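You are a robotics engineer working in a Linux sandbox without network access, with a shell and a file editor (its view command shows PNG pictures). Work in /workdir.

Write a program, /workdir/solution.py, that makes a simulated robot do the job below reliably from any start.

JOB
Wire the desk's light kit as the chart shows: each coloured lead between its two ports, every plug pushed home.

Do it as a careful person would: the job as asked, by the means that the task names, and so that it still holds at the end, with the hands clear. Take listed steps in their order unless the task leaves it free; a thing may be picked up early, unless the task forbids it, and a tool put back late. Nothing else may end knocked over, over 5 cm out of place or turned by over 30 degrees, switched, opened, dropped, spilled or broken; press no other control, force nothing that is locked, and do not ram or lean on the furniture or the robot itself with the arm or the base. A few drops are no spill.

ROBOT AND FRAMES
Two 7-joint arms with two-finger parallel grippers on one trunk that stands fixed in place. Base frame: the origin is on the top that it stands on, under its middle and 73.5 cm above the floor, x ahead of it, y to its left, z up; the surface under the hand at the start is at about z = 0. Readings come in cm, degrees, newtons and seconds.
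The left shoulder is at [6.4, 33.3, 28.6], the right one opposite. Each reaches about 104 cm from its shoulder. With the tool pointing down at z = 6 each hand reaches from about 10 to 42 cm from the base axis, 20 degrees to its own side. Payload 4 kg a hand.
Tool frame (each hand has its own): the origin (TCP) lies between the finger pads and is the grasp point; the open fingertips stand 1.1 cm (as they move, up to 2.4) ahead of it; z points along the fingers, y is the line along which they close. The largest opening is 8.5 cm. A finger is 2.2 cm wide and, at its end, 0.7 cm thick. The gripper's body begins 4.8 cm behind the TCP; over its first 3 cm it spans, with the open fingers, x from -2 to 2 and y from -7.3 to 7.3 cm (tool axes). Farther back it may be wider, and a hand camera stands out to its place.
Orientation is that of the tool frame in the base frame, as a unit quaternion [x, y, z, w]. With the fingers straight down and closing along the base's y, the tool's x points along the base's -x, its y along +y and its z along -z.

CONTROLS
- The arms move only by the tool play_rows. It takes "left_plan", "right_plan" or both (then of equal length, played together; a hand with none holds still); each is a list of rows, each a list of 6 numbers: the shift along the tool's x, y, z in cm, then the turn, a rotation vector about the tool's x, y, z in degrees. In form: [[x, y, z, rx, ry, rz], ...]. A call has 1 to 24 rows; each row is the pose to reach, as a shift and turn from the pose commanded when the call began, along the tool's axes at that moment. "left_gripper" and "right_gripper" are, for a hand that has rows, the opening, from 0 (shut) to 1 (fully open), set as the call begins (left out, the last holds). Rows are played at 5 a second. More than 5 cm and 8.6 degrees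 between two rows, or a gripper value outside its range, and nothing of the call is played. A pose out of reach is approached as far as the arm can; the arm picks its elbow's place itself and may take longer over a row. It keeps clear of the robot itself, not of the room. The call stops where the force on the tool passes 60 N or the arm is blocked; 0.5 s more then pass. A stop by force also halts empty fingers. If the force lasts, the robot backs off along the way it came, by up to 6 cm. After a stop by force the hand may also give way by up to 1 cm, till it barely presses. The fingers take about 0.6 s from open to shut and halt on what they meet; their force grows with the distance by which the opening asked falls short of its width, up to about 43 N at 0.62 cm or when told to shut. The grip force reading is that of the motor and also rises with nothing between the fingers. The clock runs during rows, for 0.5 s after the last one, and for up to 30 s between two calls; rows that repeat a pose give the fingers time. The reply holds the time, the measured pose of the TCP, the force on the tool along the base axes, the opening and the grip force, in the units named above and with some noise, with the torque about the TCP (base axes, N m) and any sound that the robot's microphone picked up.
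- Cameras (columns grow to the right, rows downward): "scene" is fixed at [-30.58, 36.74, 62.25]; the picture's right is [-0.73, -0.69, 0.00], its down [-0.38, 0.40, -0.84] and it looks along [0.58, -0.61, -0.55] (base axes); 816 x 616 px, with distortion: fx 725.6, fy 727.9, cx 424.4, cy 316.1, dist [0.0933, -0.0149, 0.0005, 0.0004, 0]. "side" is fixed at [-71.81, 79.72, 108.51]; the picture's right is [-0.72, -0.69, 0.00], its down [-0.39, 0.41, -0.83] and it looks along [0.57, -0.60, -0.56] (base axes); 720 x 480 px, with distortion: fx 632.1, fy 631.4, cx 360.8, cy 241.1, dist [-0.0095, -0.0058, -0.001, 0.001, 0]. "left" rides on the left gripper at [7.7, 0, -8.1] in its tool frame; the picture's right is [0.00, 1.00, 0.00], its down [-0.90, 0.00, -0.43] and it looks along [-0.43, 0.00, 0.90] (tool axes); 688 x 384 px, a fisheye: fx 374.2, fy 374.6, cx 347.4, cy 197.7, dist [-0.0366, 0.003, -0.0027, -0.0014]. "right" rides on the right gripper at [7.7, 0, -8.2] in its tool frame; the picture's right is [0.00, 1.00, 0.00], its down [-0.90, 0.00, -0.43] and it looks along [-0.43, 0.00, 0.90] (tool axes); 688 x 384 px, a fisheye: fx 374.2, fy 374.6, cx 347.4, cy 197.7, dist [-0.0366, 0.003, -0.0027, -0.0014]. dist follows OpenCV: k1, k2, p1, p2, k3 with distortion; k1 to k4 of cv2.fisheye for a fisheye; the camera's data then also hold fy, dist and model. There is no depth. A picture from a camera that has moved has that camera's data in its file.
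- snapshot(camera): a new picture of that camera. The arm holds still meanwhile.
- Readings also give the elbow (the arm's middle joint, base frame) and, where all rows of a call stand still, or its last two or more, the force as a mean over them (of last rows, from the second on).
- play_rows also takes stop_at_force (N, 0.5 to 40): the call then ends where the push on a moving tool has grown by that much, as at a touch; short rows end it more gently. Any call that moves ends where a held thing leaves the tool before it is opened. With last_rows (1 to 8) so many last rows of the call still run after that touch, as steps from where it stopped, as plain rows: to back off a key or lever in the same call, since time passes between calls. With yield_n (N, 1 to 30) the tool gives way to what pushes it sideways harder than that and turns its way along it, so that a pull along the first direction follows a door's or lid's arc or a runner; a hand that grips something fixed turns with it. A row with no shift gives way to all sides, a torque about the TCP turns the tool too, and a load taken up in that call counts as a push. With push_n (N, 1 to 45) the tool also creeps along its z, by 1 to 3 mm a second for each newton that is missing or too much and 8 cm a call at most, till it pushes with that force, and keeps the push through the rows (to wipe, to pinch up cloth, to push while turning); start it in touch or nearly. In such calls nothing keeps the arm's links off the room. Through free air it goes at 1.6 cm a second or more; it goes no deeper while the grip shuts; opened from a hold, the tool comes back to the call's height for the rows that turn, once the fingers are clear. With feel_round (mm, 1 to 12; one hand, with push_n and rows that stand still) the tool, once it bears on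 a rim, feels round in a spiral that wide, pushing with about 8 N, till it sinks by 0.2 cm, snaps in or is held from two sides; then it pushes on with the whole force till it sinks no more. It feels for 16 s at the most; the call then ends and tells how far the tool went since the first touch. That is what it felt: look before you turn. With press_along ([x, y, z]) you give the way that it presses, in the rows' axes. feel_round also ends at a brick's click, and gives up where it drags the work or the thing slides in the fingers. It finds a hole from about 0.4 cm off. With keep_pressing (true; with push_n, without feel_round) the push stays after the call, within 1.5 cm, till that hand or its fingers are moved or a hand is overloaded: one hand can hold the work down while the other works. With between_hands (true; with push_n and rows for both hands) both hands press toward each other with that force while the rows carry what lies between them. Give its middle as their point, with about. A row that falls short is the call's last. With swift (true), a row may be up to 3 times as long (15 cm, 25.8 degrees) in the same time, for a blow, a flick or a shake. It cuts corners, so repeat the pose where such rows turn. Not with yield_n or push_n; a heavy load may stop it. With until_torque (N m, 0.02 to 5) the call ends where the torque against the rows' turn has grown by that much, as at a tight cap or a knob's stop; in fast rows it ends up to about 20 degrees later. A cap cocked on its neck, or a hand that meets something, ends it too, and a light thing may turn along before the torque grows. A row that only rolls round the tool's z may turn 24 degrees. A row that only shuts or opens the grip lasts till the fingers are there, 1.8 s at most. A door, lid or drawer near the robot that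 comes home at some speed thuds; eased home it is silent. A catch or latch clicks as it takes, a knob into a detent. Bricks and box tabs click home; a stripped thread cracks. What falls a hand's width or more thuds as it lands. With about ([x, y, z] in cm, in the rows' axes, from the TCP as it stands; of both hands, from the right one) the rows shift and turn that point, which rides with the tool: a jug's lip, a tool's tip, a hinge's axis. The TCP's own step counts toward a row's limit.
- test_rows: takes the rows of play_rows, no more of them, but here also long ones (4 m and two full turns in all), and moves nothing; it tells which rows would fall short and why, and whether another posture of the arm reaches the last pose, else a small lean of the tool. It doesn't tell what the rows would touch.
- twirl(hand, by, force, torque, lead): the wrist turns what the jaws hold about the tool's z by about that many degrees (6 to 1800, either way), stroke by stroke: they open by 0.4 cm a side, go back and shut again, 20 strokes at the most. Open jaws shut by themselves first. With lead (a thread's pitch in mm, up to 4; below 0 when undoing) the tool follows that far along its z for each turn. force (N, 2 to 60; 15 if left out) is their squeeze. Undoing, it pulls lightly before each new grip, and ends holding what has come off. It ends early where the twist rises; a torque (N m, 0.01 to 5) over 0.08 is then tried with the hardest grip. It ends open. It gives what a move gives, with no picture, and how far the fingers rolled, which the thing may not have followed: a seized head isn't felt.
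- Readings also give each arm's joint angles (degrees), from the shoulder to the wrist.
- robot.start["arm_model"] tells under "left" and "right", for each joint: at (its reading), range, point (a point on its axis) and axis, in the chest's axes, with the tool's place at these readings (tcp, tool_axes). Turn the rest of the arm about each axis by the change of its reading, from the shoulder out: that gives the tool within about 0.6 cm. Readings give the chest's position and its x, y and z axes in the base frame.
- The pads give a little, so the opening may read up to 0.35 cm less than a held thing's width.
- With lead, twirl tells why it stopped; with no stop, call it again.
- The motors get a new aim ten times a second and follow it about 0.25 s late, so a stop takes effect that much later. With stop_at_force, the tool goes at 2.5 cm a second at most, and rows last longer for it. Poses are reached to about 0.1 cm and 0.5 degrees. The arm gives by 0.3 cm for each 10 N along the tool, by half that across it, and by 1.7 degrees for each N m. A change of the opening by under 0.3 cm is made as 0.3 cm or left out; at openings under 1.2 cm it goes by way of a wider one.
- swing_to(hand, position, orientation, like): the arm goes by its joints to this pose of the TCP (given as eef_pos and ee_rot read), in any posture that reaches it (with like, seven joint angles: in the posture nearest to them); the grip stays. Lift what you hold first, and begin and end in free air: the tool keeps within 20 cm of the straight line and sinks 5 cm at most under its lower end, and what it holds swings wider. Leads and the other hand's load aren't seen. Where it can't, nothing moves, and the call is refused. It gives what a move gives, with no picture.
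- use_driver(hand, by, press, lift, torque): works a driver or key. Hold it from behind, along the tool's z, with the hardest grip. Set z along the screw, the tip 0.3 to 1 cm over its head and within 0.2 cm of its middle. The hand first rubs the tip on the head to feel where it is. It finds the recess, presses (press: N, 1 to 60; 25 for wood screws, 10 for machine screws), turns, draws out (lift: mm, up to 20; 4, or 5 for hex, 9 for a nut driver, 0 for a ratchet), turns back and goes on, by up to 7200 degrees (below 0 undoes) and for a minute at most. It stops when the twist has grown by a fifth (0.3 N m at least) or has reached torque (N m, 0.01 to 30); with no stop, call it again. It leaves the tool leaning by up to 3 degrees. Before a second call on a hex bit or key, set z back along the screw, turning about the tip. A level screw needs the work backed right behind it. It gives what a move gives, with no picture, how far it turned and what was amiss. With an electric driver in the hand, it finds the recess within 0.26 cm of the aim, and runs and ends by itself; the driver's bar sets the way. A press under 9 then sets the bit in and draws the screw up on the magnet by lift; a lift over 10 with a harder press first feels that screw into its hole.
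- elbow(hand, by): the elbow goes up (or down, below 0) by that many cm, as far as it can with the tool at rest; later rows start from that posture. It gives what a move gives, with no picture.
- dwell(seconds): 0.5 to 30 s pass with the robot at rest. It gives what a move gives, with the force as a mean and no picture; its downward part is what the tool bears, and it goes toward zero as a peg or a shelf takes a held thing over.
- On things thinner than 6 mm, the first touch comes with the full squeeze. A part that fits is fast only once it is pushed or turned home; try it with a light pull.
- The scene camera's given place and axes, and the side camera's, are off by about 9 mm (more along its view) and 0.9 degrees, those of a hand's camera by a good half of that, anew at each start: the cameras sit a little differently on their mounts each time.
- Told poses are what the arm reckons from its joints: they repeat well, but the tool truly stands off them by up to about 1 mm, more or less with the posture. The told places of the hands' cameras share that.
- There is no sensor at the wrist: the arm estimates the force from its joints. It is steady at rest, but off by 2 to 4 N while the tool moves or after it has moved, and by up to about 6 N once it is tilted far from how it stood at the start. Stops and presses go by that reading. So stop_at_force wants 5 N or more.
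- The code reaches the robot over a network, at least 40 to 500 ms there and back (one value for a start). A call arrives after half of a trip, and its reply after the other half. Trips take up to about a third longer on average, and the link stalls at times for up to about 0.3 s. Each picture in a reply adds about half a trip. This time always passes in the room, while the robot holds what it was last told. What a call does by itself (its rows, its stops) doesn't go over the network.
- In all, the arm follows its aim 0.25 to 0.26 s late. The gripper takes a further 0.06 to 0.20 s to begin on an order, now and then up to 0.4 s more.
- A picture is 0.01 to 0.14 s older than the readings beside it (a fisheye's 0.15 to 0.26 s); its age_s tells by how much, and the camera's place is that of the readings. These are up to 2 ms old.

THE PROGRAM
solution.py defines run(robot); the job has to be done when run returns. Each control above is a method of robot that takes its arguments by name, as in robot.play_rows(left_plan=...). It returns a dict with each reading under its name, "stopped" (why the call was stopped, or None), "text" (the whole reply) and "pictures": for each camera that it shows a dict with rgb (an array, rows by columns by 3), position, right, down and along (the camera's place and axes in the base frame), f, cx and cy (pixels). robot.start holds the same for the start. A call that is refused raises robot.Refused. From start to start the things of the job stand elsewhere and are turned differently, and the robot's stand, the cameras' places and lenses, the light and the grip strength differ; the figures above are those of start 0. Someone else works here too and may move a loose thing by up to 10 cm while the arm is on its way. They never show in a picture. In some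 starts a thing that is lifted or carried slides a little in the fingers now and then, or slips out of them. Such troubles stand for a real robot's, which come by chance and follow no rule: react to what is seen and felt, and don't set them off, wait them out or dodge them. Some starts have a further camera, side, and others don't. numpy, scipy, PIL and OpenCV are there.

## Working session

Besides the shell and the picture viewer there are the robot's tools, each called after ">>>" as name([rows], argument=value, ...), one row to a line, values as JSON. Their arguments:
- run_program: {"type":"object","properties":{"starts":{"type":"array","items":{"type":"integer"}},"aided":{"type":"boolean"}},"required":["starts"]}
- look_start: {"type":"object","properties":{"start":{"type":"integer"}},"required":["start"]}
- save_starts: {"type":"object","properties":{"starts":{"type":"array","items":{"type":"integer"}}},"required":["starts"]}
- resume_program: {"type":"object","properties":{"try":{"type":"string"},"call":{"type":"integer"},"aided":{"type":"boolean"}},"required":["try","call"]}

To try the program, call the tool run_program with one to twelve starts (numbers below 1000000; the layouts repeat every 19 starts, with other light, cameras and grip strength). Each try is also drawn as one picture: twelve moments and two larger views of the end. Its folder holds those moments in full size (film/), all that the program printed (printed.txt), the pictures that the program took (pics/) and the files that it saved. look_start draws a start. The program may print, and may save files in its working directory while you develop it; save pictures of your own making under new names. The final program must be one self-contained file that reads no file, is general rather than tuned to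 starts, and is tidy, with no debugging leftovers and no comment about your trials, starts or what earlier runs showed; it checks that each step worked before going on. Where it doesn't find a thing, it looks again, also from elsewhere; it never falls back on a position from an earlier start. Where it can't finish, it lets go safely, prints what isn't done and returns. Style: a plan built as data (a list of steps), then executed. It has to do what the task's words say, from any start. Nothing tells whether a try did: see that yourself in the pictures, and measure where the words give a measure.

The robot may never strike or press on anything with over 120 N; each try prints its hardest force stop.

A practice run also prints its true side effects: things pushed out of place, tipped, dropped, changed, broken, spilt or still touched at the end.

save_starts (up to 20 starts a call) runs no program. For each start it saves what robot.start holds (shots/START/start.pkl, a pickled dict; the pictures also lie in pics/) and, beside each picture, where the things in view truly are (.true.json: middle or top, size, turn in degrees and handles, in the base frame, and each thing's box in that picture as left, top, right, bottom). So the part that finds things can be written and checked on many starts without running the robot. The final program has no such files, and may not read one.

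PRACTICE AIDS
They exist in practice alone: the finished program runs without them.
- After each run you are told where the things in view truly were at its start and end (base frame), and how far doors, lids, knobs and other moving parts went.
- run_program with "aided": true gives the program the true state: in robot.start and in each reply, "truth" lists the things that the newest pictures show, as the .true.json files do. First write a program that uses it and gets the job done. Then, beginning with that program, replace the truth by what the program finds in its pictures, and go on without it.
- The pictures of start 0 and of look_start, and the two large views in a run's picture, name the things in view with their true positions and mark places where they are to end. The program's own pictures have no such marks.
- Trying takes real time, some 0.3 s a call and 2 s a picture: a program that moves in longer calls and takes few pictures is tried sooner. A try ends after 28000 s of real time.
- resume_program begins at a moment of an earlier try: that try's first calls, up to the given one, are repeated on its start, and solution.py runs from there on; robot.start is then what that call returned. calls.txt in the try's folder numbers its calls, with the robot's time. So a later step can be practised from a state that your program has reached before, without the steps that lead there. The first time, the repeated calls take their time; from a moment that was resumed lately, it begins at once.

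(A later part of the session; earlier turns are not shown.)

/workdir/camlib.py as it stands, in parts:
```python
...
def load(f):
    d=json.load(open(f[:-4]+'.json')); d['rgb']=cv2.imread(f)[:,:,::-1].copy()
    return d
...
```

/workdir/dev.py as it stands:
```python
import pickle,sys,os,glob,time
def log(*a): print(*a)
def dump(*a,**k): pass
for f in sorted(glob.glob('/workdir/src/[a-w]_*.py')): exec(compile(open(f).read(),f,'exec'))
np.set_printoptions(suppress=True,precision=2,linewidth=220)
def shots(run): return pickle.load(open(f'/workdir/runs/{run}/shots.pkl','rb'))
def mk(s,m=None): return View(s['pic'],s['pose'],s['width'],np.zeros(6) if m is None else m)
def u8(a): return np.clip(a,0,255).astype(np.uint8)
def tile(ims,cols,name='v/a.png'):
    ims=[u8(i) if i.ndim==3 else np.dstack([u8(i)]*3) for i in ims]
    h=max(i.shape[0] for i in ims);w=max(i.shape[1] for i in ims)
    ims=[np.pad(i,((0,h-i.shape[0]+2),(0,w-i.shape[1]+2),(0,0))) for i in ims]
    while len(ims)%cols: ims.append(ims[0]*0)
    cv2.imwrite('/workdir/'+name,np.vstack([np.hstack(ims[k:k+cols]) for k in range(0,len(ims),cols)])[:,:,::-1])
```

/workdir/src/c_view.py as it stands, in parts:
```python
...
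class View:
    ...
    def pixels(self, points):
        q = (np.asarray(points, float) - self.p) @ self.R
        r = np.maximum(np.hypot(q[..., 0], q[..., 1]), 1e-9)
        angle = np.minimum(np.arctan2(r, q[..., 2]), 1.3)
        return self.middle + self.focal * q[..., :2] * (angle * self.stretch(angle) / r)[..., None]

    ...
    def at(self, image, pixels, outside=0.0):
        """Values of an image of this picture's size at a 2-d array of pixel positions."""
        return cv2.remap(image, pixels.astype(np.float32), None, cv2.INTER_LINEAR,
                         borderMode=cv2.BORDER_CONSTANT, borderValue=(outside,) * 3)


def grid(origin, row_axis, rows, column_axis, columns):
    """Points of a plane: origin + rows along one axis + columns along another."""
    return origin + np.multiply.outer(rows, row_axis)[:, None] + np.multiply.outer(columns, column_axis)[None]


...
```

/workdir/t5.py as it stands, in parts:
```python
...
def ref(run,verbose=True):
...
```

```bash
cd /workdir; sed -i 's/00\[5-8\]/00[56]/' t5.py; python t5.py >/dev/null; cat > t8.py <<'EOF'
from dev import *
R=pickle.load(open('v/ref.pkl','rb'))
def member(v):
    P=grid(np.zeros(3),[1,0,0],np.arange(10,28.),[0,1,0],np.arange(-40,16.))
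    px=v.pixels(P);ok=(px[...,0]>5)&(px[...,0]<680)&(px[...,1]>5)&(px[...,1]<230)
    t=np.median(v.at(v.rgb,px)[ok],0)
    n=cv2.GaussianBlur(v.rgb,(0,0),.6)/t;r,g,b=n.transpose(2,0,1)+.08
    red=(r-g)/(r+g)/.42
    yel=np.minimum((g-b)/(g+b)/.26,(r-b)/(r+b)/.32)
    blu=np.minimum((b-r)/(b+r)/.34,(b-g)/(b+g)/.24)
    L=n.max(2);k=cv2.getStructuringElement(cv2.MORPH_ELLIPSE,(61,61))
    B=cv2.morphologyEx(cv2.GaussianBlur(np.minimum(n[...,1],1.1),(0,0),2),cv2.MORPH_CLOSE,k)
    bla=(.85-L/B)/.45
    return [np.clip(m,0,1) for m in(red,yel,blu,bla)]
ims=[]
for run,k in(('006_start2',3),('006_start13',2),('006_start17',10),('006_start5',5),('007_start0',7),('007_start19',14)):
    s=shots(run)[k];v=mk(s,R[run][:6] if run in R and k<9 else None)
    m=member(v);im=m[0][...,None]*[255,0,0]+m[1][...,None]*[200,200,0]+m[2][...,None]*[0,80,255]
    ims+=[cv2.resize(a.astype(np.float32),None,fx=.85,fy=.85) for a in(v.rgb,im,m[3]*255)]
tile(ims,3)
EOF
python t8.py
```

```text
(no output)
```

View /workdir/v/a.png

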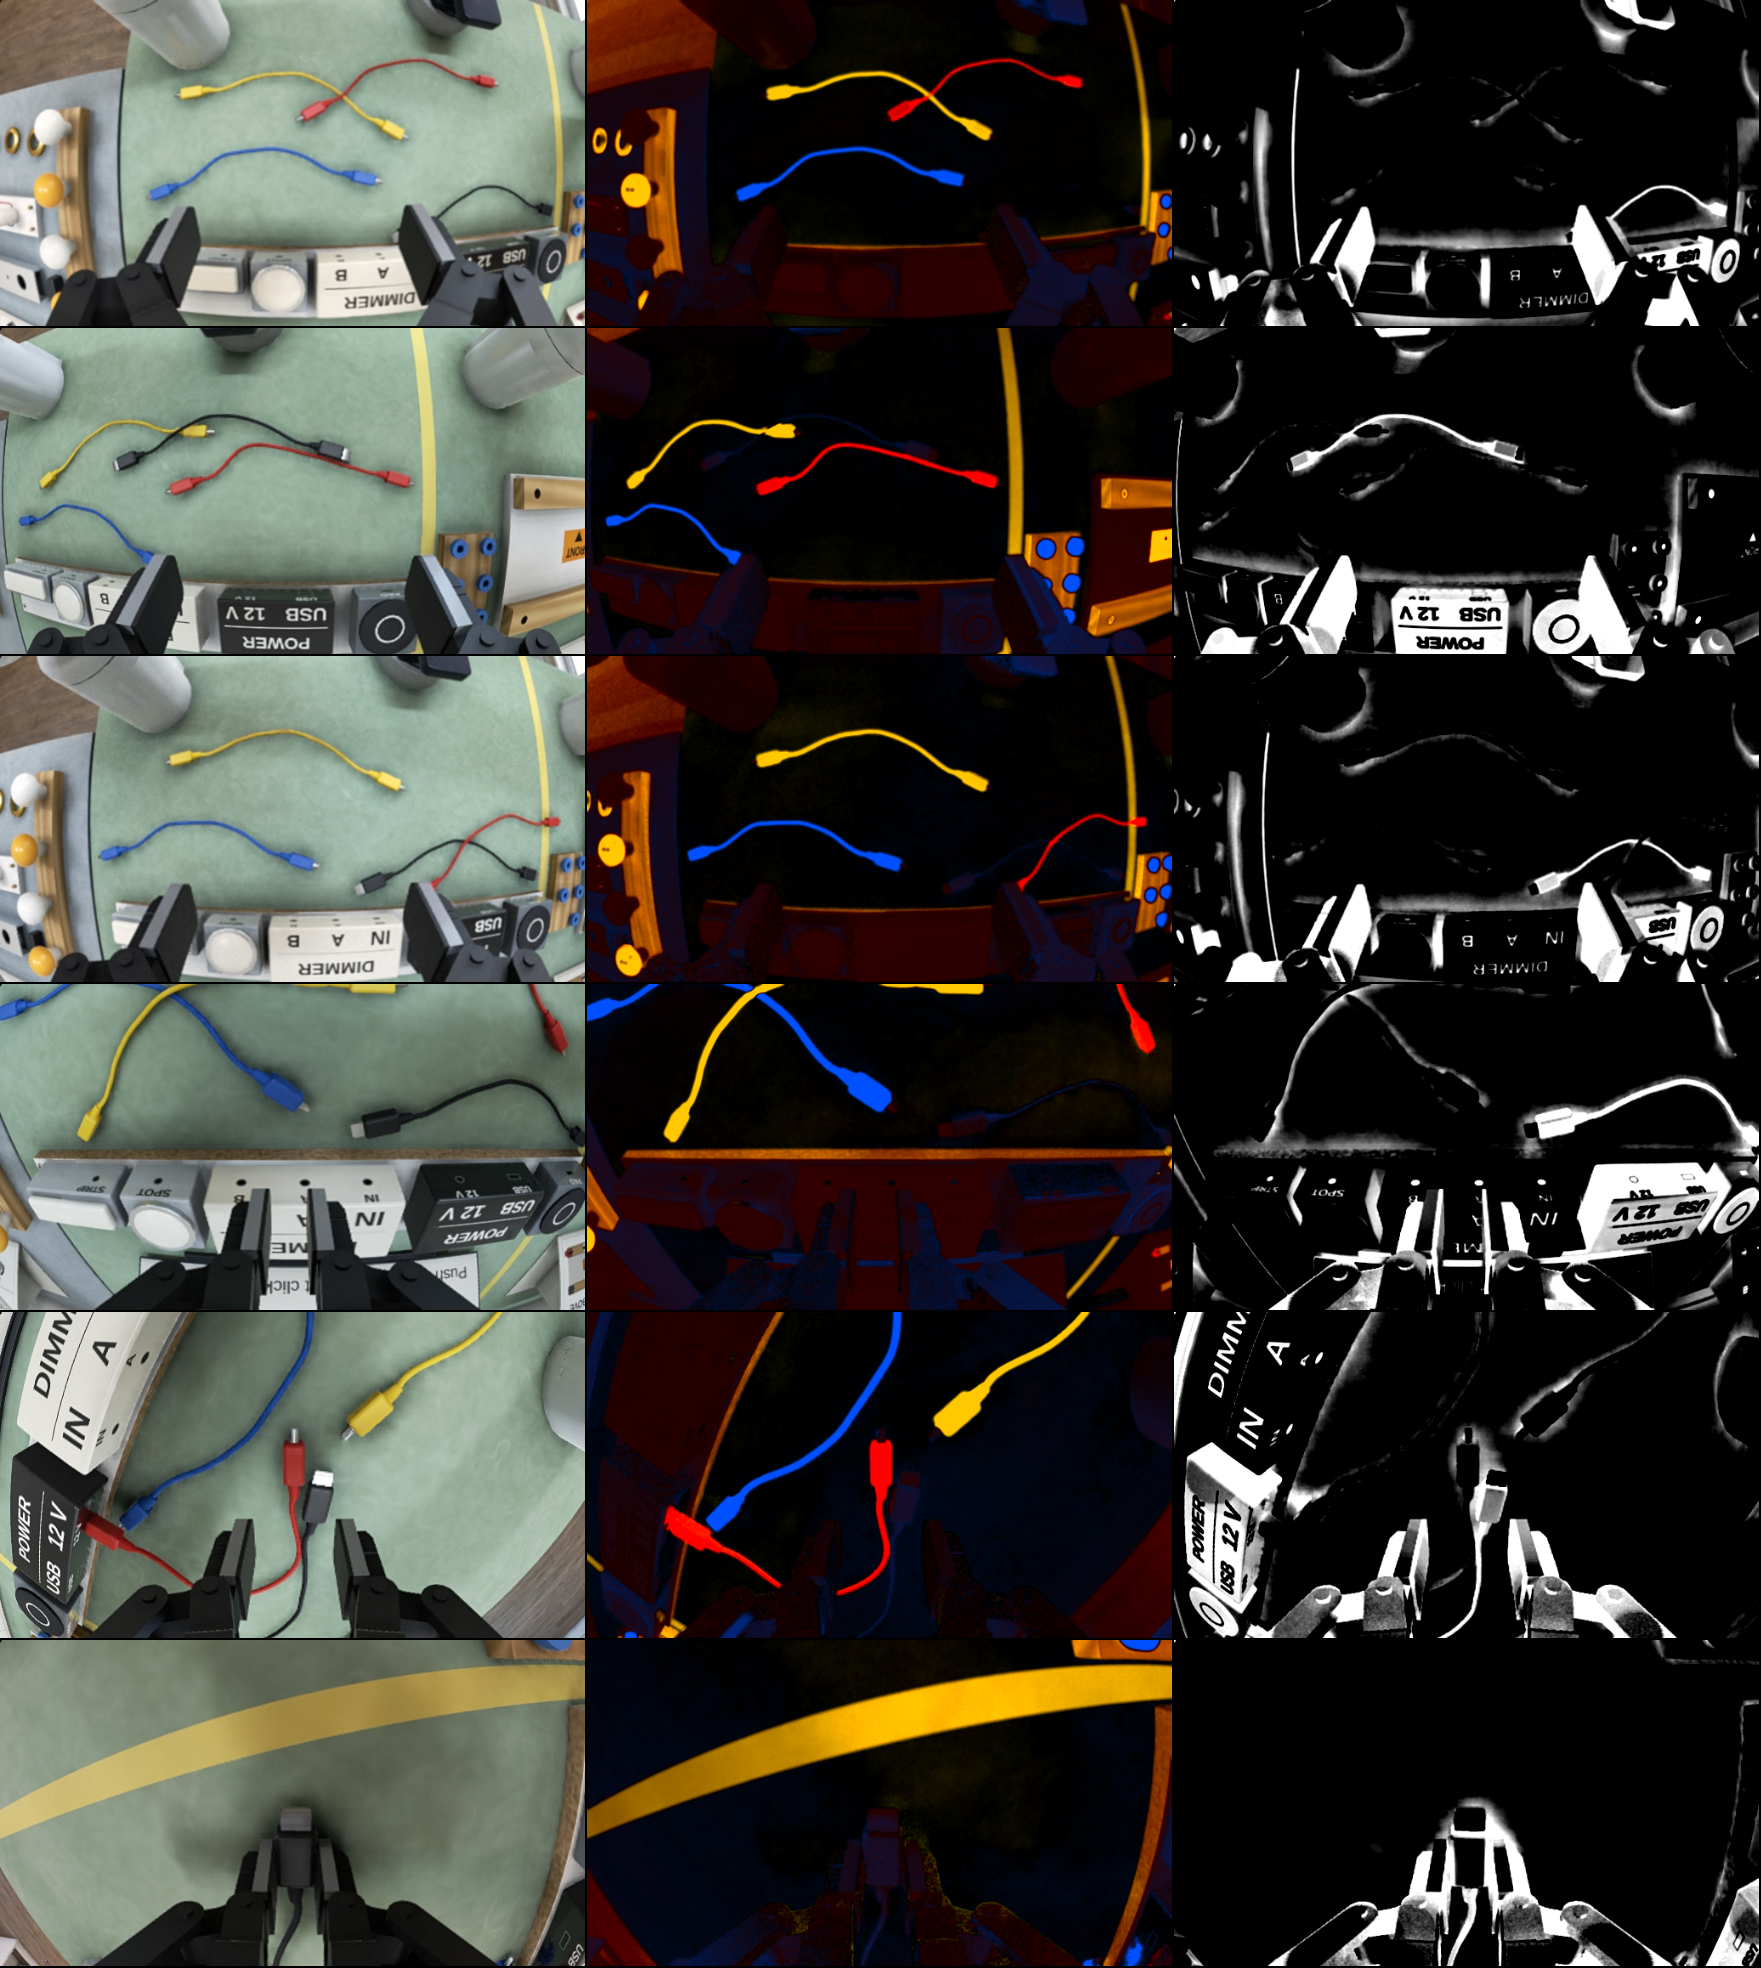

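```bash
cd /workdir; cat > t8.py <<'EOF'
from dev import *
R=pickle.load(open('v/ref.pkl','rb'))
def member(v):
    P=grid(np.zeros(3),[1,0,0],np.arange(10,28.),[0,1,0],np.arange(-40,16.))
    px=v.pixels(P);ok=(px[...,0]>5)&(px[...,0]<680)&(px[...,1]>5)&(px[...,1]<230)
    t=np.median(v.at(v.rgb,px)[ok],0)
    n=cv2.GaussianBlur(v.rgb,(0,0),.6)/t;r,g,b=n.transpose(2,0,1)
    L=n.max(2);k=cv2.getStructuringElement(cv2.MORPH_ELLIPSE,(61,61))
    B=cv2.morphologyEx(cv2.GaussianBlur(np.minimum(n[...,1],1.1),(0,0),2),cv2.MORPH_CLOSE,k)
    ng=cv2.GaussianBlur(((r+b)/2-g)/(g+.03),(0,0),.8)/.1
    bla=np.clip((.9-L/B)/.4,0,1)*np.clip(ng+.15,0,1)
    return np.clip(ng,0,1),np.clip((.85-L/B)/.45,0,1),bla
ims=[]
for run,k,c in(('006_start2',2,(250,460)),('006_start13',2,(50,330)),('006_start17',10,(250,450)),('006_start5',5,(140,450)),('007_start0',7,(190,370)),('007_start19',14,(230,340)),('007_start38',15,(230,340)),('007_start57',13,(150,340))):
    s=shots(run)[k];v=mk(s,R[run][:6] if run in R and k<9 else None)
    m=member(v);y,x=max(c[0]-55,0),c[1]-100
    ims+=[cv2.resize(a[y:y+110,x:x+200].astype(np.float32),None,fx=2,fy=2) for a in(v.rgb,m[0]*255,m[1]*255,m[2]*255)]
tile(ims,4)
EOF
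python t8.py
```

```text
numpy/_core/fromnumeric.py:3860: RuntimeWarning: Mean of empty slice.
  return _methods._mean(a, axis=axis, dtype=dtype,
numpy/_core/_methods.py:136: RuntimeWarning: invalid value encountered in divide
  ret = um.true_divide(
/workdir/dev.py:8: RuntimeWarning: invalid value encountered in cast
  def u8(a): return np.clip(a,0,255).astype(np.uint8)
```

View /workdir/v/a.png

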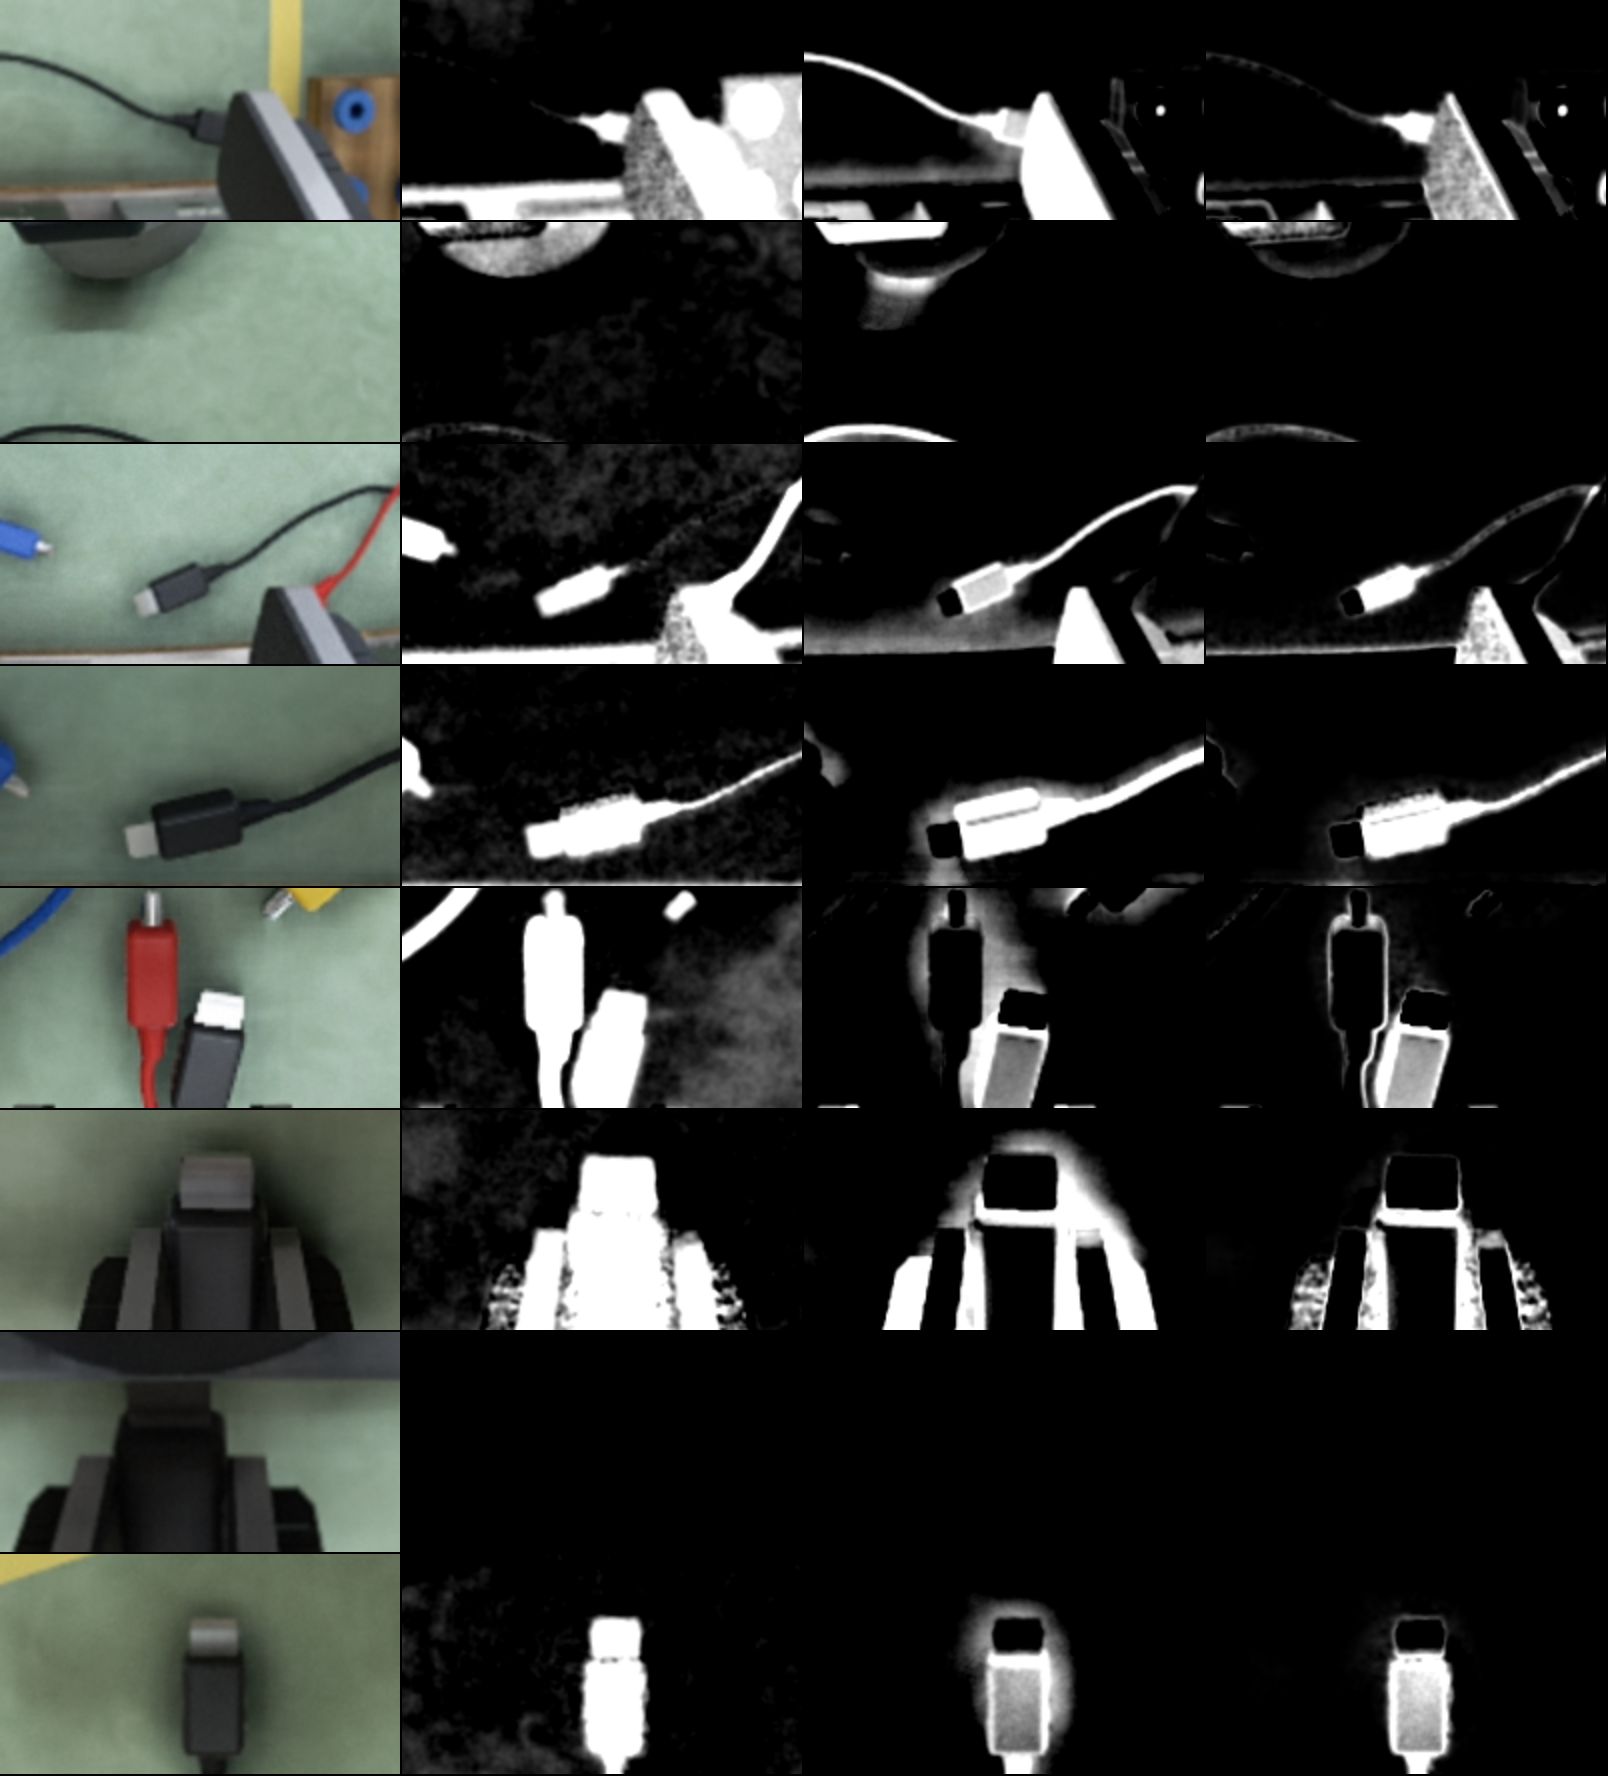

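```bash
cd /workdir; cat > t9.py <<'EOF'
from dev import *
import itertools
R=pickle.load(open('v/ref.pkl','rb'))
def reach(w): return 1.1-4.42+np.sqrt(5.75**2-(w/2-.57)**2)
def parts(w):
    t=reach(w);h=w/2
    def prism(half,yz): return np.array([[x,y,z] for x in(-half,half) for y,z in yz])
    P=[prism(1.1,[(h,t),(h+.7,t),(h+.7,t-3.75),(h,t-3.75)]),
       prism(1.0,[(h+.7,t-.6),(h+1.4,t-1.6),(h+1.5,t-4),(h+.7,t-4)]),
       prism(1.4,[(h+.1,t-4),(h+1.5,t-3.6),(h+3.1,t-4.6),(h+3.1,t-5.7),(h+.1,t-5)]),
       prism(1.0,[(h+2,t-5.2),(h+3.1,t-4.7),(6.4+h*.15,-6),(4,-7)]),
       prism(1.95,[(h+.1,t-4.2),(h+1.3,t-4.2),(2,-7.5),(.7,-7.5)])]
    return P+[p*[1,-1,1] for p in P]
ims=[]
for run,k in(('006_start2',3),('006_start2',4),('006_start2',5),('006_start3',8),('006_start9',10),('006_start9',12)):
    s=shots(run)[k];v=mk(s,R[run][:6] if k<9 else R[run][6:12])
    im=cv2.resize(u8(255*(v.rgb/255)**.55)[200:,44:644],None,fx=3,fy=3,interpolation=cv2.INTER_CUBIC)
    for i,p in enumerate(parts(s['width'])[:5]):
        px=(v.pixels(v.tool[0]+p@v.tool[1].T)-[44,200]+.5)*3-.5
        cv2.polylines(im,[cv2.convexHull(px.astype(np.int32))],True,[(255,0,0),(0,255,0),(0,0,255),(255,255,0),(255,0,255)][i],1)
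    ims.append(im[:,600:1500] if s['width']<5 else im[:,900:])
tile(ims,2)
EOF
python t9.py
```

```text
(no output)
```

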